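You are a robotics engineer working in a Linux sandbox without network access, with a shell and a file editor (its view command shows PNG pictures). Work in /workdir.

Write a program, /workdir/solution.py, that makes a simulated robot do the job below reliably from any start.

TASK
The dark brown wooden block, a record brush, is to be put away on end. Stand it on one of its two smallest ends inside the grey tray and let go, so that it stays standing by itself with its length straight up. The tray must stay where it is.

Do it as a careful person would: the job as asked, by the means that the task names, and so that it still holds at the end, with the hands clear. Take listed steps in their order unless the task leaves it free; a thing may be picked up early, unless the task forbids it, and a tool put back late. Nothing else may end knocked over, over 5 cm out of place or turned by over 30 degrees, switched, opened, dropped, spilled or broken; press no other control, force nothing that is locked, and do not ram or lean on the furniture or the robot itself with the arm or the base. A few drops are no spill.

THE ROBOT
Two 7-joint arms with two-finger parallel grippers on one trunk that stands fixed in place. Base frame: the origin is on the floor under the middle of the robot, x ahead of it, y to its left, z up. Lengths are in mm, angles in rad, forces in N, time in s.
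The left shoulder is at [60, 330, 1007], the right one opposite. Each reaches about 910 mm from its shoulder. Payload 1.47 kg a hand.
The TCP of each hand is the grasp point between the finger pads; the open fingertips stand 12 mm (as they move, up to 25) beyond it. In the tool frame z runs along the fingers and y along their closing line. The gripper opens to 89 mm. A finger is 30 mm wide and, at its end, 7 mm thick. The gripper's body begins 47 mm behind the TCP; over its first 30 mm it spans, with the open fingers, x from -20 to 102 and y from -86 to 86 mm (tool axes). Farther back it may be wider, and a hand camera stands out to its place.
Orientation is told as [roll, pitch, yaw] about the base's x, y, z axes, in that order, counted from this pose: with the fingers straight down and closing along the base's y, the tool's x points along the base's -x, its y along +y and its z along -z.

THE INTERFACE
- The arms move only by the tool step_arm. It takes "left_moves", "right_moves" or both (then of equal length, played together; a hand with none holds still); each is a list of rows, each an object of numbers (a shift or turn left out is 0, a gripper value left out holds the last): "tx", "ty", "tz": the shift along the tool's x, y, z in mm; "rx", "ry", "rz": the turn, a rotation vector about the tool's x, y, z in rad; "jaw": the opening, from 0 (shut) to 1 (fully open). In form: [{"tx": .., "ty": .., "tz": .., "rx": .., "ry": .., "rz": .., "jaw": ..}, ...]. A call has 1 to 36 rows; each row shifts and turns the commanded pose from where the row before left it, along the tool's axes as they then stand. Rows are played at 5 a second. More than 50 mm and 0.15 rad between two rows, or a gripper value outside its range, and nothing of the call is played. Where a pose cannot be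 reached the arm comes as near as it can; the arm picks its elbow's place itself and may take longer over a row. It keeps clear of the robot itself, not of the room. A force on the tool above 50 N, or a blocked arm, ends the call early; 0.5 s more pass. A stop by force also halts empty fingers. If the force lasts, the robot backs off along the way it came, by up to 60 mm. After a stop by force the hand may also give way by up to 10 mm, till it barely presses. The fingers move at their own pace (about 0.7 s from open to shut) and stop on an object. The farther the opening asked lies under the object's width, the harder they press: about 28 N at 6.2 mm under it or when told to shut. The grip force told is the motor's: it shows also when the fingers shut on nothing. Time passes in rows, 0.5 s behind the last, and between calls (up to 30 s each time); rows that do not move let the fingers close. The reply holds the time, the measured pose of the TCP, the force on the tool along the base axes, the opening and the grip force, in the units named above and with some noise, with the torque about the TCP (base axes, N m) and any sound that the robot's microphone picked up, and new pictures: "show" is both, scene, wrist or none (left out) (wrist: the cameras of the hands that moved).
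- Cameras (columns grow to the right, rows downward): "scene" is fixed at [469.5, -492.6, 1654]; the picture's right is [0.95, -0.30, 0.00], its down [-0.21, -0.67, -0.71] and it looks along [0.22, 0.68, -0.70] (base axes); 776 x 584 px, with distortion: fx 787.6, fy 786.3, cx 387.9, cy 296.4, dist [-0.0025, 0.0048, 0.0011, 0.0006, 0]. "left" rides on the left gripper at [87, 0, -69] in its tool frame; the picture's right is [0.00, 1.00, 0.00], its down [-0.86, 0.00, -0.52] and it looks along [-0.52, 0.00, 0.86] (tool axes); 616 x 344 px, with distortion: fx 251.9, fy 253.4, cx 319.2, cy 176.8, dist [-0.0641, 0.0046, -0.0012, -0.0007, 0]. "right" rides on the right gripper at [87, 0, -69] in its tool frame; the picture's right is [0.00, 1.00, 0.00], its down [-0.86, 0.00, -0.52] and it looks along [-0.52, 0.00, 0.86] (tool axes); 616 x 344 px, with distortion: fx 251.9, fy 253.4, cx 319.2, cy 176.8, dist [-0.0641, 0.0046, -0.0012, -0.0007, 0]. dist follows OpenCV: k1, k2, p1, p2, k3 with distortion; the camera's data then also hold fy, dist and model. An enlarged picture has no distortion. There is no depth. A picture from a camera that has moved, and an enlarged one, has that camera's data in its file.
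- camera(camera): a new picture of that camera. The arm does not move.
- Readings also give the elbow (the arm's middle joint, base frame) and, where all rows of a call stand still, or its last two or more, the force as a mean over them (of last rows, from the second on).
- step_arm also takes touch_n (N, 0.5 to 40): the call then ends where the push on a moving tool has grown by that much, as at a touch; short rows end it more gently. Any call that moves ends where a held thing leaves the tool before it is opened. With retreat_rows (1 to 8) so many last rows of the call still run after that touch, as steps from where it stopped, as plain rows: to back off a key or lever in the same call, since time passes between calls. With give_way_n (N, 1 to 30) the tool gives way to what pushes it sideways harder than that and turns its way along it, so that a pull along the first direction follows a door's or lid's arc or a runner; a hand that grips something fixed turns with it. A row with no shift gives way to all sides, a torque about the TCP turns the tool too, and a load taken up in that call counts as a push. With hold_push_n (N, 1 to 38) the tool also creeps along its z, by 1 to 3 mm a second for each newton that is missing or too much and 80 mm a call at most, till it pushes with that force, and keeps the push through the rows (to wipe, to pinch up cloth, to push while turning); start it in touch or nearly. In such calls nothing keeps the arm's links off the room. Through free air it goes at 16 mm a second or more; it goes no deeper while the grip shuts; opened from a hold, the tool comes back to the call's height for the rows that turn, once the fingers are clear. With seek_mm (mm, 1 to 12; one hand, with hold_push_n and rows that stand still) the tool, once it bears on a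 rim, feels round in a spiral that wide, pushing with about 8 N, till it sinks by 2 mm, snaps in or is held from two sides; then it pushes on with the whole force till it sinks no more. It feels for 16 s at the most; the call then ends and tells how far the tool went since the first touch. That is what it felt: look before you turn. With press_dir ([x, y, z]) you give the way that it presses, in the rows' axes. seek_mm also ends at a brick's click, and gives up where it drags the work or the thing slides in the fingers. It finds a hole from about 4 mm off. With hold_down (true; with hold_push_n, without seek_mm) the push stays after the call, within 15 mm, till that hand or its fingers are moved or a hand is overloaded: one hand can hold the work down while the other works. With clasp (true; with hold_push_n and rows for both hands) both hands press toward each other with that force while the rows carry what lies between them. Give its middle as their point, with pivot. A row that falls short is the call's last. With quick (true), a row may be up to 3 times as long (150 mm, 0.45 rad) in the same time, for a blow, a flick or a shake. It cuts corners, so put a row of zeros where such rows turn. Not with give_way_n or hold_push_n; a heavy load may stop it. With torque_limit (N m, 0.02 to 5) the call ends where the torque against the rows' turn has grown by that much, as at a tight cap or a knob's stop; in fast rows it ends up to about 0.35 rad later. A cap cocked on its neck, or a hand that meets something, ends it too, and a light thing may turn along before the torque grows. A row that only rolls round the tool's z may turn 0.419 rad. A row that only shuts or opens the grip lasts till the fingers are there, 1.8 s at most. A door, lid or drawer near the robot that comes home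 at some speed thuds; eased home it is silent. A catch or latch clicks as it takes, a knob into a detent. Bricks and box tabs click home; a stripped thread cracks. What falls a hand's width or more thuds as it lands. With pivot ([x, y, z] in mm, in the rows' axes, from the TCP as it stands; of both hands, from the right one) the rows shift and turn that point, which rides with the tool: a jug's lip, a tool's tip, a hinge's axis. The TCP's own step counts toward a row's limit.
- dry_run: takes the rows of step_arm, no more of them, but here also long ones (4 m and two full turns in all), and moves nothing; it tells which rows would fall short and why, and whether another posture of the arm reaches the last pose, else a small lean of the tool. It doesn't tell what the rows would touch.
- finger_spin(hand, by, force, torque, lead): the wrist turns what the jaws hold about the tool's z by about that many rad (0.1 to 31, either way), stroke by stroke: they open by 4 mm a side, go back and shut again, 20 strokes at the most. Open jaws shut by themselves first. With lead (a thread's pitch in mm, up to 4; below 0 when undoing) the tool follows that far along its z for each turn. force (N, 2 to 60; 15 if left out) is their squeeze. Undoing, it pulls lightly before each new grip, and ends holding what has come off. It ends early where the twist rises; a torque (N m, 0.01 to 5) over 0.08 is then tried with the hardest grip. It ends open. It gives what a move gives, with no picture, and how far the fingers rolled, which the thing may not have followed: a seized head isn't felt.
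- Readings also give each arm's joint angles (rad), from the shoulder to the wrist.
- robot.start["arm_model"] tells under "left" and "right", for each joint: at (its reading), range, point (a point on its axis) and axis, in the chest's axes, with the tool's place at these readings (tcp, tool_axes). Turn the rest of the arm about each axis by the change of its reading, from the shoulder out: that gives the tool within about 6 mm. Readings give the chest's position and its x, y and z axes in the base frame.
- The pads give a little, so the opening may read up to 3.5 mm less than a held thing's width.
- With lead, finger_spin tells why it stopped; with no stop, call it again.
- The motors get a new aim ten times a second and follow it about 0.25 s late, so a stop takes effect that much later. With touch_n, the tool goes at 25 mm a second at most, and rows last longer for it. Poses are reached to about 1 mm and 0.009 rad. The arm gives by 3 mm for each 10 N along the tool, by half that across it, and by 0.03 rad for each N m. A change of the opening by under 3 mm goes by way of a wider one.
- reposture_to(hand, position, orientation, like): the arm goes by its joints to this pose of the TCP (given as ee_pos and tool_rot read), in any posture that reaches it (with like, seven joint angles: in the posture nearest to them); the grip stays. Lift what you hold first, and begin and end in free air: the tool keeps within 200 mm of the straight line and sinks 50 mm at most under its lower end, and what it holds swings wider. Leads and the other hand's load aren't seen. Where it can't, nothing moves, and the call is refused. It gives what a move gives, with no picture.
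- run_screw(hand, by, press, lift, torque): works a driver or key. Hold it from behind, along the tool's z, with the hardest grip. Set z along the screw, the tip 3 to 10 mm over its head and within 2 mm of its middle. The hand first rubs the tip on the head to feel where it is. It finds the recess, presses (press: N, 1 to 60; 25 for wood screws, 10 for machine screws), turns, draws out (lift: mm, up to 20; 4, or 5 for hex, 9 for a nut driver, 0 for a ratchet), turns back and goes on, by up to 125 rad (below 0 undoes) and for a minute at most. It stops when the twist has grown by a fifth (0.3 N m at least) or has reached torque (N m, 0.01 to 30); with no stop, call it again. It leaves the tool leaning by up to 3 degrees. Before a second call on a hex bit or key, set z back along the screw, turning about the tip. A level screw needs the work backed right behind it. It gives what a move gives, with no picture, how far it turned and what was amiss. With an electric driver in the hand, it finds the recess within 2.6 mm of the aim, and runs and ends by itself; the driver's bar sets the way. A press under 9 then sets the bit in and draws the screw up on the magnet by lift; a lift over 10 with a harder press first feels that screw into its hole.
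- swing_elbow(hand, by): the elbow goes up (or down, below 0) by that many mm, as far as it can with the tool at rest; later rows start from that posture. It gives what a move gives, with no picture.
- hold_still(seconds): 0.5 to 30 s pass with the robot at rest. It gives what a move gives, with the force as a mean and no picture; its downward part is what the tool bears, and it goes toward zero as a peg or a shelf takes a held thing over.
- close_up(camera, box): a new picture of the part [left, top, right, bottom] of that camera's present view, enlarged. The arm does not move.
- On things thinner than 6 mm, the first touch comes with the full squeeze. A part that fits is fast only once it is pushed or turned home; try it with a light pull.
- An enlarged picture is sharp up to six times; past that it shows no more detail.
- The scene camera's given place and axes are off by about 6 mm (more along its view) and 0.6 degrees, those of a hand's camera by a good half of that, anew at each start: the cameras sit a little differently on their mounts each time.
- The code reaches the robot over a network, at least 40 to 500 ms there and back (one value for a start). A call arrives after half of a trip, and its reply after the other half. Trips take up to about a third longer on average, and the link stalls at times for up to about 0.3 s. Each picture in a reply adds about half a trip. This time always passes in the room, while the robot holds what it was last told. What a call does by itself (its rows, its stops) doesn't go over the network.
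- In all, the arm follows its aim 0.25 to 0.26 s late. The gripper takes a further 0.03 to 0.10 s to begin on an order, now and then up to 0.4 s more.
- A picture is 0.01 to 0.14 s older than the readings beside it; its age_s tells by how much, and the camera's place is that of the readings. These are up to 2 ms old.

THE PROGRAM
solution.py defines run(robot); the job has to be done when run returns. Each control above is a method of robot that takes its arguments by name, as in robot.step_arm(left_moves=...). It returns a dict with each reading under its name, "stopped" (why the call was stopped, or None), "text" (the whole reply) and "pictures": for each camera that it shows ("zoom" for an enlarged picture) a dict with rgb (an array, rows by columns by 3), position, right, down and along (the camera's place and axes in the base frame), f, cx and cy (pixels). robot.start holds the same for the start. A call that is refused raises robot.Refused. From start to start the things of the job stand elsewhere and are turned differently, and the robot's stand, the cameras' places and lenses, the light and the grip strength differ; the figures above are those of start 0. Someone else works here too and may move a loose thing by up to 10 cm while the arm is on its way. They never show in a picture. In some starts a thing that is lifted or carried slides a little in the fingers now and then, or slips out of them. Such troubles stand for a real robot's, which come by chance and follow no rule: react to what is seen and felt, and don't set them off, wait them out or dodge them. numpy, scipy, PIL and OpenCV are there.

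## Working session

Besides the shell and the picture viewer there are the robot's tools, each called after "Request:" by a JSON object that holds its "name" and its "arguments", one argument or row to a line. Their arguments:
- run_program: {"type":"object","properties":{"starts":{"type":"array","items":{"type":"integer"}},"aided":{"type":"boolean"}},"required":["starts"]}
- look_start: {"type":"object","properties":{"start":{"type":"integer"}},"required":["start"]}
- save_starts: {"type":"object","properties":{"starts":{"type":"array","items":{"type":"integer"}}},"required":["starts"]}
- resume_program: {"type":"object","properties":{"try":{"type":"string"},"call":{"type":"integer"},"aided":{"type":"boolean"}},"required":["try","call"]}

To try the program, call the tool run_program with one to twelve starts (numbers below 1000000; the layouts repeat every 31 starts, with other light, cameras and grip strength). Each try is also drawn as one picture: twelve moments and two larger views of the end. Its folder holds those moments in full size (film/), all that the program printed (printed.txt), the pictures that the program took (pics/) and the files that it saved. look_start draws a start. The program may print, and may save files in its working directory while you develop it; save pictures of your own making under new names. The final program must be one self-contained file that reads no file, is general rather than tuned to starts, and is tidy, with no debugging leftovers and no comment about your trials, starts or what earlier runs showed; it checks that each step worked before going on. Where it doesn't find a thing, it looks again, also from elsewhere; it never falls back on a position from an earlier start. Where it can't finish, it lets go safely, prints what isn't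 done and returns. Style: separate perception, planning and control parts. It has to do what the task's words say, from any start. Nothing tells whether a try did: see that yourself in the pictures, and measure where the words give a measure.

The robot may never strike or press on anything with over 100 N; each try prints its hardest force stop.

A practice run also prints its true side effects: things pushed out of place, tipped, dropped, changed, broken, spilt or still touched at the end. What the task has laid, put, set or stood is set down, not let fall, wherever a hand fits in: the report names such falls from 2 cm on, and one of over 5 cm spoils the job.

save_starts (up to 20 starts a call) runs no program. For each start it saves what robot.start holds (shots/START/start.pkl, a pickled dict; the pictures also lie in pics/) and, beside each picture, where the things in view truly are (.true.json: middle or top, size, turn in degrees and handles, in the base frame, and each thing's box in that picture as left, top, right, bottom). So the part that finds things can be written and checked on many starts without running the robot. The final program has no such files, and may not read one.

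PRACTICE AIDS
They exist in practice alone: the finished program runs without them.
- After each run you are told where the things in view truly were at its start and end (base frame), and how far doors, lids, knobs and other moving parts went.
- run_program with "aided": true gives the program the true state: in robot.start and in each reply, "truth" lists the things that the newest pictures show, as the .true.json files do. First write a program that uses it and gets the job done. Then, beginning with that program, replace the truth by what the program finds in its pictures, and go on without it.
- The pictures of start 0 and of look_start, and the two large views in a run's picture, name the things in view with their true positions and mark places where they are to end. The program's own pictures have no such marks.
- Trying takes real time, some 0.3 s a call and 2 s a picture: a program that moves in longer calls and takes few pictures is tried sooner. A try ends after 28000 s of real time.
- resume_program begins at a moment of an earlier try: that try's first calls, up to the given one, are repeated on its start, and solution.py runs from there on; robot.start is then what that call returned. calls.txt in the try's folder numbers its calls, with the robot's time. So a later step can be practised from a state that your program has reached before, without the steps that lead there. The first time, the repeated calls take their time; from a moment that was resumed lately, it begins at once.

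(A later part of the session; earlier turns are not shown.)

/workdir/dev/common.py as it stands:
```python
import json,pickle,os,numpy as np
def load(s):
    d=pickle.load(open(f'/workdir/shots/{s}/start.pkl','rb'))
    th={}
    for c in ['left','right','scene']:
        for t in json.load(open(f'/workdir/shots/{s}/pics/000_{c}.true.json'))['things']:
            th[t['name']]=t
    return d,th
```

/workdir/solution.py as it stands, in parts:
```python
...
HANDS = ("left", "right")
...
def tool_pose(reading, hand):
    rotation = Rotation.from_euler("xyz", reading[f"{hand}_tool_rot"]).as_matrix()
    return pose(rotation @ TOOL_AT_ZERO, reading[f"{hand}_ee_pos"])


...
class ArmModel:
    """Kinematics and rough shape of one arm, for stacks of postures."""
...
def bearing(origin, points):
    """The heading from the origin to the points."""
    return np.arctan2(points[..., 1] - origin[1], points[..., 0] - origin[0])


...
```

```bash
cd /workdir && cat src/3_perception.py
```

```text
def settled(brush, tray):
    """The pose nearest to the given one in which the brush rests flat on one of its faces."""
    axis = np.abs(brush[2, :3]).argmax()
    upward = brush[:3, axis] * np.sign(brush[2, axis])
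    rotation = turn(unit(np.cross(upward, UP)) * np.arccos(min(1.0, upward[2]))) @ brush[:3, :3]
    return pose(rotation, [*brush[:2, 3], ground(tray, brush[:3, 3]) + BRUSH_HALF[axis]])


def propped(brush, tray):
    """Whether the brush is clearly tilted or raised, as when it rests on an edge or on a wall."""
    distance, angle = gap_between(brush, settled(brush, tray))
    corners = to_world(brush, BRUSH_SHAPE)
    sunk = (ground(tray, corners) - corners[:, 2]).max()
    return (angle > 0.15 or distance > 18.0) and sunk < 8.0


def resting_guesses(views, tray):
    """Poses, lying and standing, in which a brush could show as the brown patches in the views."""
    guesses = []
    for view in views:
        for pixels, (attitude, height, turns) in product(view.blobs("brush"), RESTING):
            middle, _ = level_guess(view, pixels, tray[2, 3] - TRAY_HALF[2] + height)
            middle, yaw = level_guess(view, pixels, ground(tray, middle) + height)
            area = len(pixels) * view.mm_per_pixel(middle) ** 2
            if 400 < area < 14000 and np.linalg.norm(middle - tray[:3, 3]) < 600:
                guesses += [pose(headed(yaw + k * np.pi / 6) @ attitude, middle)
                            for k in range(turns)]
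    return guesses


def propped_guesses(brush):
    """Tilted and raised poses that may look like the given flat one."""
    if abs(brush[2, 0]) > 0.7:
        return [brush @ pose(turn(0.2 * side * axis), np.zeros(3))
                for axis, side in product(np.eye(3)[1:], (-1, 1))]
    across = np.cross(UP, brush[:3, 0])
    tilts = [0.35 * across, -0.35 * across, 0.6 * brush[:3, 0], np.zeros(3)]
    return [pose(turn(tilt) @ brush[:3, :3], brush[:3, 3] + 18.0 * UP) for tilt in tilts]


def find_brush(views, tray, expected=None):
    """The pose of the brush at rest, or None. A flat pose is preferred to a propped one."""
    walls = tray_walls(tray)

    def fits(guesses, freedoms):
        """The scores and poses of the guesses once they are fitted, best first."""
        poses = [fit_shape(views, "brush", BRUSH_SHAPE, guess, freedoms, walls)
                 for guess in guesses]
        scored = [(agreement(views, "brush", BRUSH_SHAPE, brush, walls), brush) for brush in poses
                  if any(share_shown(view, BRUSH_SHAPE, brush, walls) > 0.35 for view in views)]
        return sorted(scored, key=lambda fit: -fit[0])

    known = [] if expected is None else [expected]
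    flat = fits([settled(brush, tray) for brush in known], SLIDE)
    if not flat or flat[0][0] < 0.7:
        flat = fits([brush for _, brush in flat] + resting_guesses(views, tray), SLIDE)
    if not flat:
        return None
    known = [brush for brush in known if propped(brush, tray)]
    if flat[0][0] > 0.8 and abs(flat[0][1][2, 0]) < 0.7 and not known:
        return flat[0][1]
    likely = [next((brush for _, brush in flat if (abs(brush[2, 0]) > 0.7) == standing), None)
              for standing in (False, True)]
    guesses = known + [guess for brush in likely if brush is not None
                       for guess in propped_guesses(brush)]
    options = flat[:1]
    for freedoms, starts, doubt in ((SLIDE_AND_RISE, known, 0.0), (FREE, guesses, 0.04)):
        for score, brush in fits(starts, freedoms):
            if not propped(brush, tray):
                options.append((min(score - 0.15, 0.4), settled(brush, tray)))
            elif abs(brush[2, 0]) > 0.9:
                options.append((score, brush))
            else:
                at_wall = tray_gap(tray, to_world(brush, BRUSH_POINTS)).min() < 8.0
                options.append((score - doubt - (0.03 if at_wall else 0.15), brush))
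    score, brush = max(options, key=lambda option: option[0])
    return brush if score > 0.35 else None


def pad_freedoms(tool):
    """The motions that flat pads leave a held thing: two slides and a turn in their plane."""
    across, closing, along = tool[:3, :3].T
    return np.array([[*across, 0, 0, 0], [*along, 0, 0, 0], [0, 0, 0, *closing]])


def find_held_brush(view, tool, expected):
    """The rough pose of the brush between the shut fingers, or None."""
    best, best_score = None, 0.35
    for swing, slide in product((0.0, -0.35, 0.35, -0.7, 0.7), (0.0, 20.0)):
        guess = tool @ pose(turn([0, swing, 0]), np.zeros(3)) @ expected
        brush = fit_shape([view], "brush", BRUSH_SHAPE, shifted(guess, slide * guess[:3, 0]),
                          pad_freedoms(tool), spans=(16, 10, 6, 4, 3, 3, 2, 2))
        score = agreement([view], "brush", BRUSH_SHAPE, brush)
        if score > best_score:
            best, best_score = brush, score + 0.03
        if best_score > 0.75:
            break
    return best


def free_end_box(view, brush):
    """The part of a picture that shows the end of the brush that stands out of the fingers."""
    pixels = view.project(to_world(brush, np.maximum(CORNERS * BRUSH_HALF, [-8, -99, -99])))
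    box = np.clip([pixels.min(axis=0) - 8, pixels.max(axis=0) + 8], 0, view.rgb.shape[1::-1])
    return box.astype(int).ravel().tolist()


def edge_plane(view, pixels, normals, span):
    """The normal of the plane through the camera and a straight edge of the brush, or None.

    The shiny rim makes the edge seem to jump where its backdrop changes, so the slope is taken
    only between places with a like backdrop.
    """
    offsets, clear = find_edges(view, "brush", pixels, normals, span)
    if clear.sum() < 25:
        return None
    pixels, normals, offsets = pixels[clear], normals[clear], offsets[clear]
    stations = pixels @ [-normals[0, 1], normals[0, 0]]
    backdrop = np.log(sample(view.rgb, pixels + (offsets[:, None] + 7) * normals)[:, 0] + 8)
    i, j = np.triu_indices(len(pixels), 1)
    runs = stations[j] - stations[i]
    slopes = (offsets[j] - offsets[i]) / runs
    weights = runs ** 2 * (np.abs(backdrop[j] - backdrop[i]).max(axis=1) < 0.3)
    if weights.sum() < 0.02 * (runs ** 2).sum():
        return None
    order = np.argsort(slopes)
    slope = slopes[order][np.searchsorted(np.cumsum(weights[order]), weights.sum() / 2)]
    line = slope * stations + np.median(offsets - slope * stations)
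    if np.median(np.abs(offsets - line)) > 2.5:
        return None
    return np.cross(*view.rays((pixels + line[:, None] * normals)[[0, -1]]))


def brush_axis(view, brush):
    """The direction of the brush's length, from how its long edges converge, or None."""
    points, normals = outline(view, BRUSH_SHAPE, brush, 400)
    pixels = view.project(to_world(brush, points))
    fingers = cv2.dilate(view.silhouettes(view.boxes), np.ones((15, 15), np.uint8))
    bare = (sample(fingers, pixels)[:, 0] == 0) & view.frames(to_world(brush, points))
    planes = []
    for side in (-1, 1):
        edge = bare & (side * points[:, 1] > 0) & (np.abs(points[:, 0]) < BRUSH_HALF[0] - 9)
        if edge.sum() >= 25:
            planes.append(edge_plane(view, pixels[edge], normals[edge],
                                     4.0 / view.mm_per_pixel(brush[:3, 3])))
    if len(planes) < 2 or any(plane is None for plane in planes):
        return None
    axis = unit(np.cross(*planes))
    return axis * np.sign(axis @ brush[:3, 0])


def refine_hold(view, close_view, tool, rough, expected):
    """The held brush's pose in the tool frame; its expected slant stands unless clearly wrong."""
    axis = brush_axis(close_view, rough)
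    axis, doubt = (rough[:3, 0], 0.2) if axis is None else (axis, 0.045)
    x, _, z = axis @ (tool @ expected)[:3, :3]
    swing = -np.arctan2(z, x)
    rotation = (tool @ expected)[:3, :3] @ turn([0.0, swing * (abs(swing) > doubt), 0.0])
    brush = fit_shape([view], "brush", BRUSH_SHAPE, pose(rotation, rough[:3, 3]),
                      pad_freedoms(tool)[:2], spans=(8, 6, 4, 3, 2, 2))
    return np.linalg.inv(tool) @ brush


class DeskMap:
    """The desk's top and the other things that stand on it, carved out of the pictures.

    Space counts as empty where some picture shows desk, tray or brush behind it.
    """

    CELL, CELLS, LEVELS = 8.0, 150, 13
    WALL_GAP = 62.0

    def __init__(self, tray):
        self.corner = tray[:3, 3] - [*[self.CELL * self.CELLS / 2] * 2, TRAY_HALF[2]]
        cells = np.indices((self.CELLS, self.CELLS, self.LEVELS))
        self.voxels = self.corner + self.CELL * np.moveaxis(cells, 0, -1)
        self.empty = np.zeros(self.voxels.shape[:3], bool)
        self.votes = np.zeros((2, self.CELLS, self.CELLS))
        self.trodden = in_tray(tray, self.voxels[:, :, 0])
        self.inland = self.leeway = self.room = None

    def add(self, views, tray, brush):
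        """Take in more views; the tray and the brush, if that was found, are not mapped."""
        floor = self.voxels[:, :, 0]
        things = [(frame, half + 7) for frame, half in ((tray, TRAY_HALF), (brush, BRUSH_HALF))
                  if frame is not None]
        for view in views:
            known = view.silhouettes(things)
            desk = cv2.medianBlur((view.maps["desk"] > 0.5).astype(np.uint8), 5)
            clear = cv2.erode(desk | known, np.ones((3, 3), np.uint8))
            pixels = view.project(self.voxels)
            behind = sample(clear, pixels).reshape(self.empty.shape)
            self.empty |= view.frames(self.voxels) & (behind > 0)
            seen = view.sees(floor.reshape(-1, 3)).reshape(floor.shape[:2])
            seen &= sample(known, pixels[:, :, 0]) == 0
            wooden = sample(desk, pixels[:, :, 0]) > 0
            self.votes += [seen & wooden, seen & ~wooden]
        if brush is not None:
            self.trodden |= np.linalg.norm(floor[..., :2] - brush[:2, 3], axis=-1) < BRUSH_HALF[1]
        top = self._top(in_tray(tray, floor))
        self.inland, self.leeway = self._depth(top), self._depth(self._workspace(top))
        covered = ndimage.binary_opening(top & ~self.empty[:, :, 0], np.ones((2, 2)))
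        covered &= ndimage.binary_dilation(ndimage.binary_opening(covered, np.ones((3, 3))))
        solid = np.maximum.accumulate(~self.empty[:, :, ::-1], axis=2)[:, :, ::-1]
        solid = np.pad(solid & covered[..., None], ((0, 0), (0, 0), (0, 16)))
        solid[0, 0, 0] = True
        self.room = self.CELL * (ndimage.distance_transform_edt(~solid) - 0.5)

    def _top(self, under_tray):
        """The convex outline of the wood that hangs together with the tray's place."""
        wooden, other = self.votes
        likely = self.empty[:, :, 0] & (wooden >= 3 * other)
        labels, _ = ndimage.label(ndimage.binary_opening(likely, iterations=2) | under_tray)
        sure = ndimage.binary_opening(likely & (wooden >= 2), iterations=2)
        return self._hull(np.argwhere(sure & (labels == labels[under_tray].max()) | self.trodden))

    def _workspace(self, top):
        """The desk's top together with the space in front of the edge that faces the robot."""
        cells, robot = np.argwhere(top), self._index(np.zeros(3))[:2]
        facing = unit(robot - cells[np.linalg.norm(cells - robot, axis=1).argmin()])
        return self._hull(np.concatenate([cells, cells + self.CELLS * facing]))

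    def _hull(self, cells):
        hull = cv2.convexHull(cells[:, ::-1].astype(np.int32))
        return cv2.fillConvexPoly(np.zeros((self.CELLS, self.CELLS), np.uint8), hull, 1) > 0

    def _depth(self, region):
        """How far inside a region each cell lies; below zero outside."""
        return self.CELL * (ndimage.distance_transform_edt(region)
                            - ndimage.distance_transform_edt(~region))

    def _index(self, points):
        return np.moveaxis((points - self.corner) / self.CELL, -1, 0)

    def distance(self, points):
        """How far the points are from the other things."""
        return ndimage.map_coordinates(self.room, self._index(points), order=1, mode="nearest")

    def edge_distance(self, points):
        """How far inside the known part of the desk the points are."""
        return ndimage.map_coordinates(self.inland, self._index(points)[:2], order=1)

    def wall_distance(self, points):
        """How far the points are from a wall, which may stand close behind or beside the desk."""
        cells = self._index(points)[:2]
        return self.WALL_GAP + ndimage.map_coordinates(self.leeway, cells, order=1, mode="nearest")


class Eyes:
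    """Turns the robot's replies into views, and keeps what is known of the tray and the desk."""

    def __init__(self, arms):
        self.arms = arms
        self.wood = {}
        self.offsets = {camera: np.zeros(3) for camera in ("scene", *HANDS)}
        self.mounts = {}
        self.finger_views = {hand: [] for hand in HANDS}
        self.tray = None
        self.desk = None
        self.tray_range = np.inf
        self.level_range = 500.0
        self.sight_line = -UP

    def views(self, pictures, readings):
        """Views of pictures that were taken with the robot as the readings tell."""
        boxes, spheres = [], []
        for hand in HANDS:
            tool = tool_pose(readings, hand)
            boxes += [(tool @ pose(np.eye(3), middle), half + 1.0)
                      for middle, half in hand_boxes(readings[f"{hand}_grip_width"])]
            middles, radii = self.arms[hand].spheres(np.array([readings[f"{hand}_joint angles"]]))
            spheres.append((middles[0], radii + 4.0))
        spheres = tuple(map(np.concatenate, zip(*spheres)))
        views = []
        for camera, picture in pictures.items():
            view = View(camera, picture, boxes, spheres)
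            view.classify(self.wood.get(camera))
            if camera in HANDS:
                self._calibrate_hand_camera(view, readings)
            view.correct(self.offsets[camera])
            views.append(view)
        return views

    def _calibrate_hand_camera(self, view, readings):
        """Learn a hand camera's true place from its first few views of the open fingers."""
        hand, earlier = view.camera, self.finger_views[view.camera]
        tool, opening = tool_pose(readings, hand), readings[f"{hand}_grip_width"]
        mount = self.mounts.setdefault(hand, to_local(tool, view.nominal))
        view.nominal = to_world(tool, mount[None])[0]
        if len(earlier) < 3 and opening > JAW_SPAN - 2:
            earlier.append((view, tool, opening))
            self.offsets[hand] = finger_offset(earlier)

    def locate_tray(self, views):
        """Find the tray, which also tells the desk's height; False if it does not show."""
        tray = find_tray(views)
        if tray is None:
            return False
        for view in views:
            self._calibrate_colours(view, tray)
        self.tray = fit_shape(views, "tray", TRAY_SHAPE, tray, SLIDE_AND_RISE)
        self._align_scene_camera(views)
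        self.desk = DeskMap(self.tray)
        return True

    def _calibrate_colours(self, view, tray):
        """Take a camera's colour of the desk from the wood round the tray."""
        steps = np.arange(-120.0, 121.0, 8.0)
        spots = to_world(tray, np.array(list(product(steps, steps, [-TRAY_HALF[2]]))))
        spots = spots[view.sees(spots, [(tray, TRAY_HALF + [15.0, 15.0, 5.0])])]
        if len(spots) >= 60:
            self.wood[view.camera] = unshaded(sample(view.colours, view.project(spots))[:, 0])
            view.classify(self.wood[view.camera])

    def relocate_tray(self, views, boxes):
        """Find the tray again near the place that it seems to have left."""
        tray = find_shifted_tray(views, self.tray, boxes)
        if tray is not None and np.any(np.greater(gap_between(tray, self.tray), (6.0, 0.07))):
            self.tray, self.tray_range = tray, np.inf

    def track_tray(self, views, boxes=()):
        """Refine the tray's pose by near views; False if they show that it has left its place."""
        shown = {view: share_shown(view, TRAY_SHAPE, self.tray, boxes) for view in views}
        showing = [view for view in views if shown[view] > 0.3]
        if not showing:
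            return True
        view = min(showing, key=lambda view: np.linalg.norm(self.tray[:3, 3] - view.position))
        distance = np.linalg.norm(self.tray[:3, 3] - view.position)
        gauge = distance < self.level_range and shown[view] > 0.7
        tray = fit_shape([view], "tray", TRAY_SHAPE, self.tray, SLIDE_AND_RISE if gauge else SLIDE,
                         boxes, spans=(10, 6, 4, 3, 3, 2))
        if agreement([view], "tray", TRAY_SHAPE, tray, boxes) < 0.45:
            return False
        if view.camera in HANDS and distance < 1.3 * self.tray_range:
            self.tray, self.tray_range = tray, min(distance, self.tray_range)
            self.sight_line = tray[:3, 3] - view.position
            self.level_range = distance if gauge else self.level_range
            self._align_scene_camera(views)
        return gap_between(tray, self.tray)[0] < 8.0 + 0.01 * distance

    def gauge_level(self, view, brush):
        """Correct the desk's height by the size of the resting brush in a near view."""
        distance, walls = np.linalg.norm(brush[:3, 3] - view.position), tray_walls(self.tray)
        if (distance > min(self.level_range, 200.0) or propped(brush, self.tray)
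                or share_shown(view, BRUSH_SHAPE, brush, walls) < 0.8):
            return brush
        fitted = fit_shape([view], "brush", BRUSH_SHAPE, brush, SLIDE_AND_RISE, walls,
                           spans=(6, 4, 3, 3, 2, 2))
        rise = fitted[2, 3] - brush[2, 3]
        if abs(rise) > 12.0 or agreement([view], "brush", BRUSH_SHAPE, fitted, walls) < 0.75:
            return brush
        self.tray = shifted(self.tray, rise * self.sight_line / self.sight_line[2])
        self.level_range = distance
        return fitted

    def _align_scene_camera(self, views):
        """Shift the scene camera so that it shows the tray where that is known to be."""
        for view in views:
            if view.camera == "scene" and share_shown(view, TRAY_SHAPE, self.tray) > 0.6:
                tray = fit_shape([view], "tray", TRAY_SHAPE, self.tray, SLIDE)
                if agreement([view], "tray", TRAY_SHAPE, tray) > 0.5:
                    self.offsets["scene"] += view.axes @ (self.tray[:3, 3] - tray[:3, 3])
                    view.correct(self.offsets["scene"])
```

Request:
{"name": "save_starts", "arguments": {
  "starts": [106,110,107]
}}

```text
shots/106: start.pkl, pics/000_scene.true.json, pics/000_right.true.json, pics/000_left.true.json
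shots/110: start.pkl, pics/000_scene.true.json, pics/000_right.true.json, pics/000_left.true.json
shots/107: start.pkl, pics/000_scene.true.json, pics/000_right.true.json, pics/000_left.true.json
```

```bash
cd /workdir/dev && cat > t40.py <<'EOF'
import sys;sys.path.insert(0,'/workdir')
from solution import *
from common import load
np.set_printoptions(precision=0,suppress=True,linewidth=200)
L=[int(a) for a in sys.argv[1:]] or list(range(100))+[106,107,110]
for s in sorted(L,key=lambda s:(s%31,s)):
    d,th=load(s);t=np.array(th['recycling tray']['centre']);b=np.array(th['record brush']['centre'])
    out=[]
    for h in HANDS:
        a=ArmModel(d,h);p=tool_pose(d,h)[:3,3]
        out.append(f"{h[0]} {str(p):22s} bear {np.degrees(bearing(a.shoulder,p)):5.0f} diff {np.degrees(np.ptp(bearing(a.shoulder,np.array([p,t])))):3.0f}")
    print(f"{s%31:2d} {s:3d}",' | '.join(out),'tray',t[:2],'brush',b[:2],'side',np.round(d['pictures']['scene']['position']))
EOF
python t40.py
```

```text
 0   0 l [ 336.  202. 1173.]    bear   -25 diff   8 | r [ 383.  -81. 1111.]    bear    38 diff   2 tray [651. 155.] brush [886. -11.] side [ 470. -493. 1654.]
 0  31 l [ 330.  210. 1174.]    bear   -24 diff   7 | r [ 371. -124. 1139.]    bear    33 diff   6 tray [651. 155.] brush [886. -11.] side [ 208. -582. 1481.]
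 0  62 l [ 349.  176. 1134.]    bear   -28 diff  11 | r [ 368. -132. 1124.]    bear    33 diff   7 tray [651. 155.] brush [886. -11.] side [1011.  261. 1676.]
 0  93 l [ 335.  202. 1159.]    bear   -25 diff   8 | r [ 377. -106. 1110.]    bear    35 diff   4 tray [651. 156.] brush [886. -11.] side [1078.  193. 1662.]
 1   1 l [ 356.  162. 1124.]    bear   -30 diff  13 | r [ 375. -112. 1180.]    bear    35 diff   2 tray [757. 120.] brush [829.  42.] side [1108.  101. 1584.]
 1  32 l [ 335.  202. 1137.]    bear   -25 diff   8 | r [ 363. -148. 1099.]    bear    31 diff   2 tray [757. 120.] brush [829.  42.] side [ 324. -577. 1454.]
 1  63 l [ 413.  210. 1133.]    bear   -19 diff   2 | r [ 379.  -98. 1181.]    bear    36 diff   3 tray [757. 120.] brush [829.  42.] side [1097.   83. 1594.]
 1  94 l [ 324.  220. 1184.]    bear   -23 diff   6 | r [ 366. -138. 1136.]    bear    32 diff   1 tray [757. 120.] brush [829.  42.] side [ 630. -532. 1546.]
 2   2 l [ 373.  120. 1128.]    bear   -34 diff  14 | r [ 368. -135. 1128.]    bear    32 diff   0 tray [721.  85.] brush [ 805. -131.] side [ 195.  481. 1417.]
 2  33 l [ 355.  166. 1153.]    bear   -29 diff   9 | r [ 356. -162. 1095.]    bear    29 diff   3 tray [721.  85.] brush [ 805. -131.] side [ 628. -678. 1418.]
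 2  64 l [ 353.  170. 1120.]    bear   -29 diff   8 | r [ 345. -612. 1174.]    bear   -45 diff  77 tray [721.  85.] brush [ 805. -131.] side [1012.  253. 1718.]
 2  95 l [ 356.  163. 1107.]    bear   -29 diff   9 | r [ 344. -186. 1161.]    bear    27 diff   5 tray [721.  85.] brush [ 805. -131.] side [1036.   65. 1635.]
 3   3 l [ 348.  305. 1126.]    bear    -5 diff  12 | r [ 384.  -77. 1129.]    bear    38 diff   1 tray [651. 155.] brush [809. 212.] side [  95.  726. 1430.]
 3  34 l [ 379.  266. 1103.]    bear   -11 diff   5 | r [ 381.  -92. 1146.]    bear    37 diff   3 tray [651. 155.] brush [809. 212.] side [ 134.  648. 1514.]
 3  65 l [ 329.  213. 1133.]    bear   -24 diff   7 | r [ 319.  -28. 1155.]    bear    49 diff  10 tray [651. 155.] brush [809. 212.] side [ 279. -475. 1436.]
 3  96 l [ 317.  230. 1179.]    bear   -21 diff   5 | r [ 388.  -54. 1201.]    bear    40 diff   1 tray [651. 155.] brush [809. 212.] side [ 659. -272. 1670.]
 4   4 l [ 326.  217. 1132.]    bear   -23 diff   6 | r [ 382.  -84. 1095.]    bear    37 diff   2 tray [651. 155.] brush [870.  18.] side [1045.  123. 1682.]
 4  35 l [ 321.  224. 1164.]    bear   -22 diff   6 | r [ 379.  -99. 1191.]    bear    36 diff   3 tray [651. 155.] brush [870.  18.] side [ 356.  702. 1501.]
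 4  66 l [ 338.  197. 1135.]    bear   -26 diff   9 | r [ 368. -132. 1143.]    bear    33 diff   7 tray [651. 155.] brush [870.  18.] side [ 557. -520. 1624.]
 4  97 l [ 343.  188. 1188.]    bear   -27 diff  10 | r [ 377. -104. 1198.]    bear    35 diff   4 tray [651. 155.] brush [870.  18.] side [ 282.  637. 1500.]
 5   5 l [ 351.  174. 1110.]    bear   -28 diff   8 | r [ 346. -184. 1110.]    bear    27 diff   5 tray [721.  85.] brush [794. -73.] side [1166.   80. 1496.]
 5  36 l [ 365.  142. 1139.]    bear   -32 diff  11 | r [ 368. -135. 1137.]    bear    32 diff   0 tray [721.  85.] brush [794. -73.] side [ 619. -441. 1649.]
 5  67 l [ 363.  148. 1161.]    bear   -31 diff  11 | r [ 373. -118. 1102.]    bear    34 diff   2 tray [721.  85.] brush [794. -73.] side [ 442. -551. 1528.]
 5  98 l [ 348.  181. 1129.]    bear   -27 diff   7 | r [ 346. -183. 1113.]    bear    27 diff   5 tray [721.  85.] brush [794. -73.] side [ 485.  605. 1510.]
 6   6 l [ 350.  176. 1133.]    bear   -28 diff   9 | r [ 361. -151. 1126.]    bear    31 diff   5 tray [686. 120.] brush [898. -84.] side [ 338. -601. 1572.]
 6  37 l [ 352.  173. 1112.]    bear   -28 diff  10 | r [ 375. -112. 1124.]    bear    35 diff   1 tray [686. 120.] brush [898. -83.] side [ 307.  566. 1529.]
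 6  68 l [ 360.  153. 1132.]    bear   -31 diff  12 | r [ 361. -153. 1118.]    bear    30 diff   5 tray [686. 120.] brush [898. -84.] side [1027.  236. 1676.]
 6  99 l [ 342.  191. 1138.]    bear   -26 diff   8 | r [ 363. -147. 1155.]    bear    31 diff   5 tray [686. 120.] brush [898. -84.] side [ 505. -705. 1498.]
 7   7 l [ 362.  149. 1138.]    bear   -31 diff  11 | r [ 366. -141. 1176.]    bear    32 diff   0 tray [721.  85.] brush [821.   1.] side [ 162.  571. 1401.]
 7  38 l [ 339.  196. 1199.]    bear   -26 diff   5 | r [ 369. -132. 1152.]    bear    33 diff   1 tray [721.  85.] brush [821.   1.] side [ 150.  554. 1475.]
 7  69 l [ 359.  156. 1154.]    bear   -30 diff  10 | r [ 372. -123. 1189.]    bear    34 diff   1 tray [721.  85.] brush [821.   1.] side [1133.   37. 1545.]
 8   8 l [ 353.  170. 1156.]    bear   -29 diff  10 | r [ 364. -144. 1198.]    bear    31 diff   4 tray [686. 120.] brush [792. -78.] side [  71.  772. 1667.]
 8  39 l [ 356.  162. 1120.]    bear   -30 diff  11 | r [ 358. -160. 1161.]    bear    30 diff   6 tray [686. 120.] brush [792. -78.] side [1004.  198. 1621.]
 8  70 l [ 339.  195. 1198.]    bear   -26 diff   7 | r [ 361. -595. 1153.]    bear   -41 diff  77 tray [686. 120.] brush [792. -78.] side [1094.  198. 1672.]
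 9   9 l [ 361.  152. 1139.]    bear   -31 diff  12 | r [ 373. -119. 1163.]    bear    34 diff   2 tray [686. 120.] brush [790.   6.] side [1028.   67. 1607.]
 9  40 l [ 351.  174. 1159.]    bear   -28 diff  10 | r [ 369. -132. 1196.]    bear    33 diff   3 tray [686. 120.] brush [790.   6.] side [1002.  164. 1618.]
 9  71 l [ 343.  189. 1126.]    bear   -26 diff   8 | r [ 375. -112. 1158.]    bear    35 diff   1 tray [686. 120.] brush [790.   6.] side [1015.  219. 1601.]
10  10 l [ 382.  261. 1118.]    bear   -12 diff   3 | r [ 384.  -78. 1095.]    bear    38 diff   2 tray [721. 155.] brush [870.  27.] side [ 958.  318. 1680.]
10  41 l [ 351.  174. 1120.]    bear   -28 diff  13 | r [ 377. -108. 1182.]    bear    35 diff   1 tray [721. 156.] brush [870.  28.] side [ 468.  647. 1515.]
10  72 l [ 343.  188. 1156.]    bear   -27 diff  12 | r [ 383.  -83. 1134.]    bear    37 diff   1 tray [721. 155.] brush [870.  27.] side [ 202.  567. 1480.]
11  11 l [ 346.  184. 1142.]    bear   -27 diff   9 | r [ 381.  -90. 1191.]    bear    37 diff   1 tray [686. 120.] brush [879.  -1.] side [ 282.  630. 1456.]
11  42 l [ 340.  195. 1129.]    bear   -26 diff   7 | r [ 377. -106. 1162.]    bear    35 diff   0 tray [686. 120.] brush [879.  -1.] side [ 399.  630. 1535.]
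11  73 l [ 342.  190. 1126.]    bear   -26 diff   8 | r [ 366. -137. 1118.]    bear    32 diff   4 tray [686. 120.] brush [879.  -1.] side [1062.  236. 1634.]
12  12 l [ 359.  157. 1191.]    bear   -30 diff  12 | r [ 374. -116. 1126.]    bear    34 diff   1 tray [686. 120.] brush [846. -76.] side [ 558. -646. 1476.]
12  43 l [ 360.  154. 1140.]    bear   -30 diff  12 | r [ 374. -116. 1115.]    bear    34 diff   1 tray [686. 120.] brush [846. -76.] side [ 497.  574. 1544.]
12  74 l [ 353.  170. 1144.]    bear   -29 diff  10 | r [ 374. -116. 1098.]    bear    34 diff   1 tray [686. 120.] brush [846. -76.] side [1120.  176. 1587.]
13  13 l [ 506.   82. 1122.]    bear   -29 diff   1 | r [ 288. -660. 1156.]    bear   -55 diff  84 tray [670.   0.] brush [ 684. -296.] side [ 680.  431. 1552.]
13  44 l [ 380.   96. 1121.]    bear   -36 diff   8 | r [ 288. -660. 1104.]    bear   -55 diff  84 tray [670.   0.] brush [ 684. -296.] side [ 810.  446. 1467.]
13  75 l [ 385.   70. 1164.]    bear   -39 diff  10 | r [ 288. -659. 1198.]    bear   -55 diff  84 tray [670.   0.] brush [ 684. -296.] side [ 451.  334. 1684.]
13 106 l [ 379.  100. 1178.]    bear   -36 diff   7 | r [ 306. -244. 1169.]    bear    19 diff   9 tray [670.   0.] brush [ 684. -296.] side [ 790.  532. 1919.]
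14  14 l [ 482.  309. 1116.]    bear    -3 diff  14 | r [ 376. -109. 1117.]    bear    35 diff   4 tray [651. 155.] brush [806.   1.] side [1061.  158. 1584.]
14  45 l [ 343.  188. 1111.]    bear   -27 diff  10 | r [ 381.  -90. 1099.]    bear    37 diff   3 tray [651. 156.] brush [806.   1.] side [1055.  214. 1576.]
14  76 l [ 353.  169. 1163.]    bear   -29 diff  12 | r [ 368. -135. 1093.]    bear    32 diff   7 tray [651. 155.] brush [806.   1.] side [1034.  189. 1600.]
14 107 l [ 359.  157. 1101.]    bear   -30 diff  14 | r [ 379.  -97. 1106.]    bear    36 diff   3 tray [651. 156.] brush [806.   1.] side [1015.  177. 1614.]
15  15 l [ 346.  185. 1137.]    bear   -27 diff  11 | r [ 378. -102. 1108.]    bear    36 diff   4 tray [651. 156.] brush [927. 103.] side [ 468.  633. 1619.]
15  46 l [ 378.  267. 1096.]    bear   -11 diff   5 | r [ 371. -127. 1100.]    bear    33 diff   6 tray [651. 155.] brush [927. 102.] side [ 438. -404. 1692.]
15  77 l [ 388.  253. 1097.]    bear   -13 diff   3 | r [ 387.  -60. 1126.]    bear    39 diff   0 tray [651. 156.] brush [927. 103.] side [ 137.  616. 1429.]
16  16 l [ 359.  158. 1156.]    bear   -30 diff  11 | r [ 374. -116. 1133.]    bear    34 diff   1 tray [686. 120.] brush [849.  17.] side [ 966.  234. 1669.]
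16  47 l [ 335.  203. 1128.]    bear   -25 diff   6 | r [ 366. -140. 1133.]    bear    32 diff   4 tray [686. 120.] brush [849.  17.] side [1010.  192. 1662.]
16  78 l [ 336.  202. 1136.]    bear   -25 diff   6 | r [ 367. -136. 1091.]    bear    32 diff   3 tray [686. 120.] brush [849.  17.] side [1120.  169. 1569.]
17  17 l [ 357.  161. 1101.]    bear   -30 diff  13 | r [ 364. -146. 1092.]    bear    31 diff   2 tray [757. 120.] brush [817. -15.] side [1031.   72. 1645.]
17  48 l [ 335.  202. 1155.]    bear   -25 diff   8 | r [ 378. -102. 1170.]    bear    36 diff   3 tray [757. 120.] brush [817. -15.] side [ 642. -417. 1636.]
17  79 l [ 353.  169. 1139.]    bear   -29 diff  12 | r [ 365. -143. 1098.]    bear    32 diff   1 tray [757. 120.] brush [817. -15.] side [1134.  168. 1532.]
17 110 l [ 363.  148. 1108.]    bear   -31 diff  14 | r [ 371. -126. 1177.]    bear    33 diff   0 tray [757. 120.] brush [817. -15.] side [1076.  181. 1590.]
18  18 l [ 330.  211. 1178.]    bear   -24 diff   5 | r [ 373. -119. 1120.]    bear    34 diff   2 tray [686. 120.] brush [847.  61.] side [ 562. -484. 1606.]
18  49 l [ 357.  161. 1113.]    bear   -30 diff  11 | r [ 369. -130. 1125.]    bear    33 diff   3 tray [686. 120.] brush [847.  61.] side [1056.   31. 1649.]
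18  80 l [ 333.  206. 1125.]    bear   -24 diff   6 | r [ 375. -112. 1140.]    bear    35 diff   1 tray [686. 120.] brush [847.  61.] side [1056.  113. 1645.]
19  19 l [ 343.  189. 1135.]    bear   -26 diff   6 | r [ 378. -104. 1105.]    bear    35 diff   3 tray [721.  85.] brush [923. 112.] side [ 354. -459. 1603.]
19  50 l [ 348.  178. 1174.]    bear   -28 diff   7 | r [ 366. -140. 1184.]    bear    32 diff   0 tray [721.  85.] brush [923. 112.] side [1139.  114. 1652.]
19  81 l [ 331.  209. 1170.]    bear   -24 diff   4 | r [ 373. -118. 1139.]    bear    34 diff   2 tray [721.  85.] brush [923. 112.] side [  27.  818. 1770.]
20  20 l [ 346.  183. 1163.]    bear   -27 diff  12 | r [ 372. -122. 1147.]    bear    34 diff   3 tray [721. 155.] brush [937. 129.] side [ 406. -570. 1512.]
20  51 l [ 311.  237. 1157.]    bear   -20 diff   5 | r [ 501.  -82. 1114.]    bear    29 diff   7 tray [721. 156.] brush [937. 129.] side [ 138.  609. 1505.]
20  82 l [ 332.  207. 1190.]    bear   -24 diff   9 | r [ 383.  -82. 1117.]    bear    38 diff   1 tray [721. 155.] brush [937. 129.] side [ 361. -440. 1604.]
21  21 l [ 340.  193. 1188.]    bear   -26 diff   7 | r [ 380.  -96. 1151.]    bear    36 diff   1 tray [686. 120.] brush [721.   5.] side [ 434.  580. 1544.]
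21  52 l [ 355.  164. 1144.]    bear   -29 diff  11 | r [ 375. -113. 1094.]    bear    35 diff   1 tray [686. 120.] brush [721.   5.] side [ 403. -338. 1630.]
21  83 l [ 335.  203. 1179.]    bear   -25 diff   6 | r [ 372. -122. 1131.]    bear    34 diff   2 tray [686. 120.] brush [721.   5.] side [ 947.   -2. 1619.]
22  22 l [ 380.  264. 1093.]    bear   -12 diff   5 | r [ 368. -135. 1119.]    bear    32 diff   7 tray [651. 155.] brush [861.  44.] side [ 590. -528. 1613.]
22  53 l [ 320.  226. 1153.]    bear   -22 diff   5 | r [ 369. -131. 1134.]    bear    33 diff   7 tray [651. 155.] brush [861.  44.] side [ 350.  710. 1478.]
22  84 l [ 351.  174. 1152.]    bear   -28 diff  12 | r [ 385.  -70. 1192.]    bear    39 diff   1 tray [651. 155.] brush [861.  44.] side [ 533. -498. 1593.]
23  23 l [ 334.  205. 1156.]    bear   -25 diff  12 | r [ 491.  -69. 1120.]    bear    31 diff   9 tray [686. 191.] brush [819. 143.] side [1010.  330. 1632.]
23  54 l [ 364.  286. 1093.]    bear    -8 diff   4 | r [ 385.  -70. 1106.]    bear    39 diff   1 tray [686. 191.] brush [819. 143.] side [ 177.  596. 1585.]
23  85 l [ 396.  240. 1115.]    bear   -15 diff   3 | r [ 379.  -98. 1190.]    bear    36 diff   4 tray [686. 191.] brush [819. 143.] side [1005.  133. 1679.]
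24  24 l [ 358.  158. 1178.]    bear   -30 diff  11 | r [ 373. -121. 1092.]    bear    34 diff   2 tray [686. 120.] brush [815. -76.] side [1064.   87. 1604.]
24  55 l [ 360.  153. 1184.]    bear   -31 diff  12 | r [ 361. -594. 1169.]    bear   -41 diff  77 tray [686. 120.] brush [815. -76.] side [ 624.  453. 1776.]
24  86 l [ 359.  156. 1162.]    bear   -30 diff  12 | r [ 361. -152. 1182.]    bear    31 diff   5 tray [686. 120.] brush [815. -76.] side [ 472.  572. 1517.]
25  25 l [ 370.  128. 1122.]    bear   -33 diff  15 | r [ 355. -166. 1198.]    bear    29 diff   7 tray [686. 120.] brush [875. -72.] side [ 234.  683. 1835.]
25  56 l [ 348.  180. 1161.]    bear   -28 diff   9 | r [ 351. -175. 1154.]    bear    28 diff   8 tray [686. 120.] brush [875. -72.] side [1069.  113. 1651.]
25  87 l [ 410.  215. 1099.]    bear   -18 diff   0 | r [ 350. -175. 1108.]    bear    28 diff   8 tray [686. 120.] brush [875. -72.] side [ 466. -651. 1519.]
26  26 l [ 338.  198. 1121.]    bear   -25 diff   7 | r [ 381.  -90. 1094.]    bear    37 diff   1 tray [686. 120.] brush [788.  36.] side [ 568. -515. 1516.]
26  57 l [ 358.  160. 1180.]    bear   -30 diff  11 | r [ 382.  -88. 1138.]    bear    37 diff   1 tray [686. 120.] brush [788.  36.] side [ 306.  566. 1516.]
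26  88 l [ 339.  196. 1196.]    bear   -26 diff   7 | r [ 376. -109. 1183.]    bear    35 diff   1 tray [686. 120.] brush [788.  36.] side [ 172.  536. 1508.]
27  27 l [ 364.  286. 1099.]    bear    -8 diff   0 | r [ 386.  -67. 1117.]    bear    39 diff  12 tray [545. 262.] brush [882. 140.] side [ 436. -387. 1644.]
27  58 l [ 383.  259. 1181.]    bear   -12 diff   4 | r [ 320.   -8. 1199.]    bear    51 diff   0 tray [545. 262.] brush [882. 140.] side [ 311.  692. 1555.]
27  89 l [ 405.  352. 1122.]    bear     4 diff  12 | r [ 320.  -22. 1162.]    bear    50 diff   1 tray [545. 262.] brush [882. 140.] side [ 272.  674. 1594.]
28  28 l [ 359.  156. 1152.]    bear   -30 diff  12 | r [ 368. -133. 1169.]    bear    33 diff   3 tray [686. 120.] brush [793. -17.] side [ 998.   20. 1636.]
28  59 l [ 406.  222. 1101.]    bear   -17 diff   1 | r [ 371. -125. 1124.]    bear    33 diff   2 tray [686. 120.] brush [793. -17.] side [ 614. -533. 1529.]
28  90 l [ 345.  185. 1188.]    bear   -27 diff   8 | r [ 378. -103. 1106.]    bear    36 diff   0 tray [686. 120.] brush [793. -17.] side [1052.  208. 1577.]
29  29 l [ 313.  236. 1168.]    bear   -20 diff   2 | r [ 387.  -62. 1136.]    bear    39 diff   4 tray [686. 120.] brush [885. 186.] side [1079.  205. 1657.]
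29  60 l [ 307.  244. 1157.]    bear   -19 diff   1 | r [ 387.  -61. 1186.]    bear    39 diff   4 tray [686. 120.] brush [885. 186.] side [ 731. -290. 1689.]
29  91 l [ 324.  220. 1141.]    bear   -23 diff   4 | r [ 382.  -86. 1099.]    bear    37 diff   1 tray [686. 120.] brush [885. 186.] side [1103.   77. 1638.]
30  30 l [ 360.  154. 1161.]    bear   -30 diff  10 | r [ 370. -129. 1114.]    bear    33 diff   1 tray [721.  85.] brush [884.  63.] side [1090.   72. 1658.]
30  61 l [ 341.  193. 1113.]    bear   -26 diff   6 | r [ 378. -100. 1163.]    bear    36 diff   4 tray [721.  85.] brush [884.  63.] side [1172.  110. 1574.]
30  92 l [ 332.  207. 1189.]    bear   -24 diff   4 | r [ 375. -113. 1165.]    bear    35 diff   2 tray [721.  85.] brush [884.  63.] side [ 597. -591. 1499.]
```

```bash
cd /workdir && cat dev/build.sh dev/show.sh dev/t30.py && ls dev && cat src/*tail* 2>/dev/null | head -120
```

```text
#!/bin/bash
cd /workdir; cat src/[0-9]_*.py > solution.py
if [ "$1" = debug ]; then cat dev/debug_tail.py >> solution.py; fi
#!/bin/bash
# show.sh RUNPREFIX starts...
r=$1; shift; for s in "$@"; do echo "== $s"; grep -v "${SKIP:-XXXX}" /workdir/runs/${r}_start$s/trace.txt | sed 's/([0-9.]*s)//; s/step_arm stopped: stopped in//; s/truetilt/tt/; s/hold_has_changed/hold/; s/ q \[.*//; s/  */ /g' | grep -v "force on the tool changed" | cut -c1-${W:-175}; done
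import pickle, sys, numpy as np
np.set_printoptions(precision=1, suppress=True, linewidth=200)
L = [l for l in pickle.load(open(f"/workdir/runs/{sys.argv[1]}/log.pkl","rb")) if l[0]!="note"]
h = sys.argv[2]
for i in range(int(sys.argv[3]), int(sys.argv[4])+1):
    n,k,r = L[i]
    t = r.get("truth") or []
    if isinstance(t, dict): t = t.get("things", [])
    b = next((x for x in t if x["name"]=="record brush"), None)
    print(i, n, {a:(len(v) if isinstance(v,list) else v) for a,v in k.items()}, r.get(h+"_ee_pos"), r.get(h+"_force"), r.get(h+"_grip_width"), str(r.get("stopped"))[:90], b and b["centre"])
a.txt
a1.py
a2.py
a3.py
a4.py
a5.py
a6.py
a7.py
a8.py
b.txt
build.sh
cols.npz
common.py
debug_tail.py
labels.py
m0.png
m1.png
m2.png
m3.png
m4.png
m5.png
mont.py
probe2.py
replay.py
sab.sh
sabotage.py
show.sh
t1.py
t10.py
t11.py
t12.py
t13.py
t14.py
t15.py
t16.py
t17.py
t18.py
t19.py
t19b.py
t2.py
t20.py
t21.py
t22.py
t23.py
t24.py
t3.py
t30.py
t31.py
t32.py
t33.py
t34.py
t35.py
t36.py
t37.py
t38.py
t39.py
t4.py
t40.py
t5.py
t6.py
t7.py
t8.py
t9.py
```

View /workdir/runs/022_start106/pics/000_scene.png

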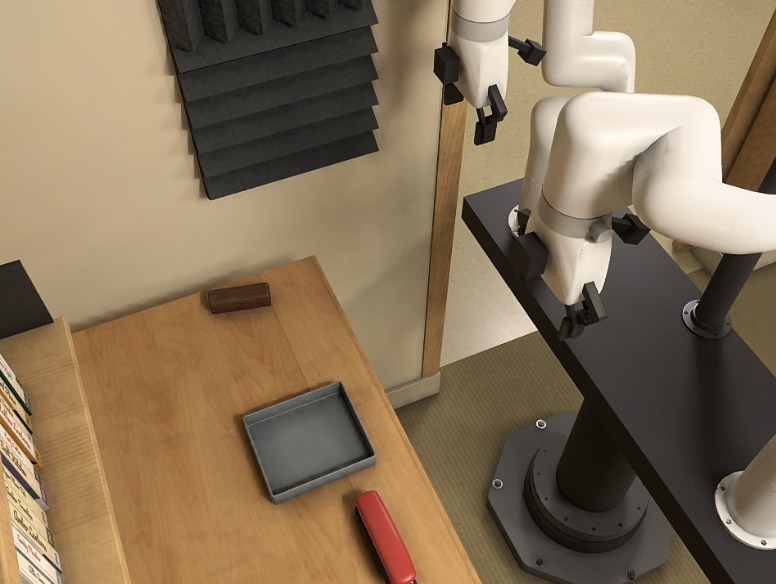

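View /workdir/runs/022_start106/pics/007_scene.png

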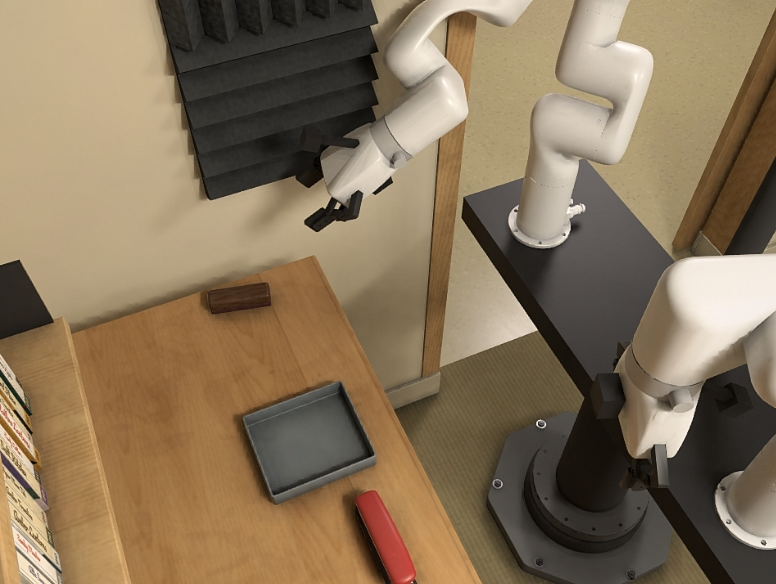

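```bash
cd /workdir && cat dev/debug_tail.py && dev/build.sh debug && md5sum solution.py
```

```text
# ---- dev only ----
_run = run
def run(robot):
    import pickle, time, traceback
    np.set_printoptions(precision=1, suppress=True, linewidth=200)
    LOG = [("start", {}, robot.start)]
    state = {"truth": robot.start.get("truth")}
    LINES = []
    def say(t): LINES.append(t)
    def count(): return sum(l[0] != "note" for l in LOG) - 1
    class Spy:
        start = robot.start; Refused = robot.Refused
        def __getattr__(self, name):
            f = getattr(robot, name)
            def g(**k):
                r = f(**k); LOG.append((name, k, r))
                if r.get("truth"): state["truth"] = r["truth"]
                if r.get("stopped"): say("   #%d %s stopped: %s %s %s" % (count(), name, r["stopped"][:70], r.get("left_force"), r.get("right_force")))
                if name == "dry_run" and "fall short" in r["text"]: say("   dry: " + r["text"][:150])
                return r
            return g
    spy = Spy()
    def truth(name):
        t = state["truth"] or []
        if isinstance(t, dict): t = t.get("things", [])
        return next((x for x in t if x["name"] == name), None)
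    def tell(B):
        if B is None: return "None"
        t = truth("record brush"); yaw = np.degrees(np.arctan2(B[1, 0], B[0, 0])); el = np.degrees(np.arcsin(np.clip(B[2, 0], -1, 1)))
        s = "%s yaw %.0f el %.1f" % (B[:3, 3], yaw, el)
        if t: s += " | err %s yaw %.1f truetilt %s" % (B[:3, 3] - t["centre"], (yaw - t["yaw"] + 90) % 180 - 90, t.get("tilt"))
        return s
    def wrap(cls, name, after, before=None):
        f = getattr(cls, name)
        def g(self, *a, **k):
            if before: before(self)
            t0 = time.process_time(); r = f(self, *a, **k)
            LOG.append(("note", name, {kk: getattr(job[0], kk) for kk in ("brush", "hold", "hand")} | {"tray": job[0].eyes.tray, "offsets": {c: o.copy() for c, o in job[0].eyes.offsets.items()}} if job else {}))
            say("#%d %s (%.1fs): %s" % (count(), name, time.process_time() - t0, after(self, r, *a, **k))); return r
        setattr(cls, name, g); undo.append((cls, name, f))
    undo = []; job = []
    f0 = Job.__init__
    def init(self, r): f0(self, r); job.append(self)
    Job.__init__ = init; undo.append((Job, "__init__", f0))
    def trayerr(self):
        t = truth("recycling tray"); T = self.eyes.tray
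        return " tray %s" % (T[:3, 3] - t["centre"] if t else T[:3, 3])
    def holdtxt(H):
        if H is None: return "None"
        T = np.linalg.inv(H); return "d %.1f h %.1f sl %.1f" % (T[0, 3] + 52, T[2, 3] + 16, np.degrees(np.arctan2(-T[2, 2], T[0, 2])))
    wrap(Job, "survey", lambda s, r: tell(s.brush) + trayerr(s))
    wrap(Job, "find_brush", lambda s, r, **k: tell(s.brush) + trayerr(s))
    wrap(Job, "search", lambda s, r: tell(s.brush) + trayerr(s))
    wrap(Job, "hold_has_changed", lambda s, r, *a: "%s [%s] w %.1f " % (r, state.pop("ax", "-"), s.body.opening(s.hand)) + holdtxt(s.hold) + " " + tell(s.body.tool(s.hand) @ s.hold) + trayerr(s))
    G = globals(); ax0 = G["brush_axis"]
    def ax(view, brush):
        a = ax0(view, brush); j = job[0]; Rr = (j.body.tool(j.hand) @ j.hold)[:3, :3]
        ang = lambda v: np.degrees(np.arctan2((v @ Rr)[2], (v @ Rr)[0]))
        state["ax"] = "rough %.1f axis %s" % (ang(brush[:3, 0]), "None" if a is None else "%.1f" % ang(a)); return a
    G["brush_axis"] = ax
    wrap(Job, "straddle", lambda s, r, g: "%s z %.1f q %s" % (r, s.body.tool(s.hand)[2, 3], s.body.joints(s.hand)))
    wrap(Job, "lower", lambda s, r: "%s %s" % (r, tell(s.body.tool(s.hand) @ s.hold)))
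    wrap(Job, "choose_carry", lambda s, r: "upright %s " % r.upright + "goal %s head %.0f slack %.0f z %s" % (r.goal[:3, 3], np.degrees(np.arctan2(r.goal[1, 2], r.goal[0, 2])), s.arms[s.hand].slack(r.goal), r.path[[0, -1], 2, 3]))
    def gtxt(s, g, B, *a):
        if g is None: return "None"
        sk = np.degrees(np.arccos(min(1, abs((g.tool @ g.hold)[:3, 0] @ B[:3, 0]))))
        return "%s %s area %.0f skew %.0f open %.0f slack %.0f gap %.1f" % (g.hand, holdtxt(g.hold), pad_contact(g.hold), sk, g.opening, s.arms[g.hand].slack(g.tool), s.room(to_world(g.tool, hand_points(g.opening))).min())
    wrap(Planner, "grasp", gtxt)
    wrap(Planner, "drag", lambda s, g, *a: "None" if g is None else "%s tool %s slant %.0f draw %s slack %.0f" % (g.hand, g.tool[:3, 3], -np.degrees(np.arcsin(g.tool[2, 2])), g.draw, s.arms[g.hand].slack(g.tool)))
    wrap(Job, "drag", lambda s, r, g: tell(s.brush) + trayerr(s))
    if 'SABOTAGE' in G: G['SABOTAGE'](undo, job, say)
    try:
        _run(spy)
    except Exception:
        say(traceback.format_exc()); print(traceback.format_exc()[-600:])
    finally:
        for c, n, f in undo[::-1]: setattr(c, n, f)
        G["brush_axis"] = ax0
        pickle.dump(LOG, open("log.pkl", "wb"))
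        open("trace.txt", "w").write("\n".join(LINES) + "\n")
c40e29d151745f2af8ed3f81170e1abc  solution.py
```

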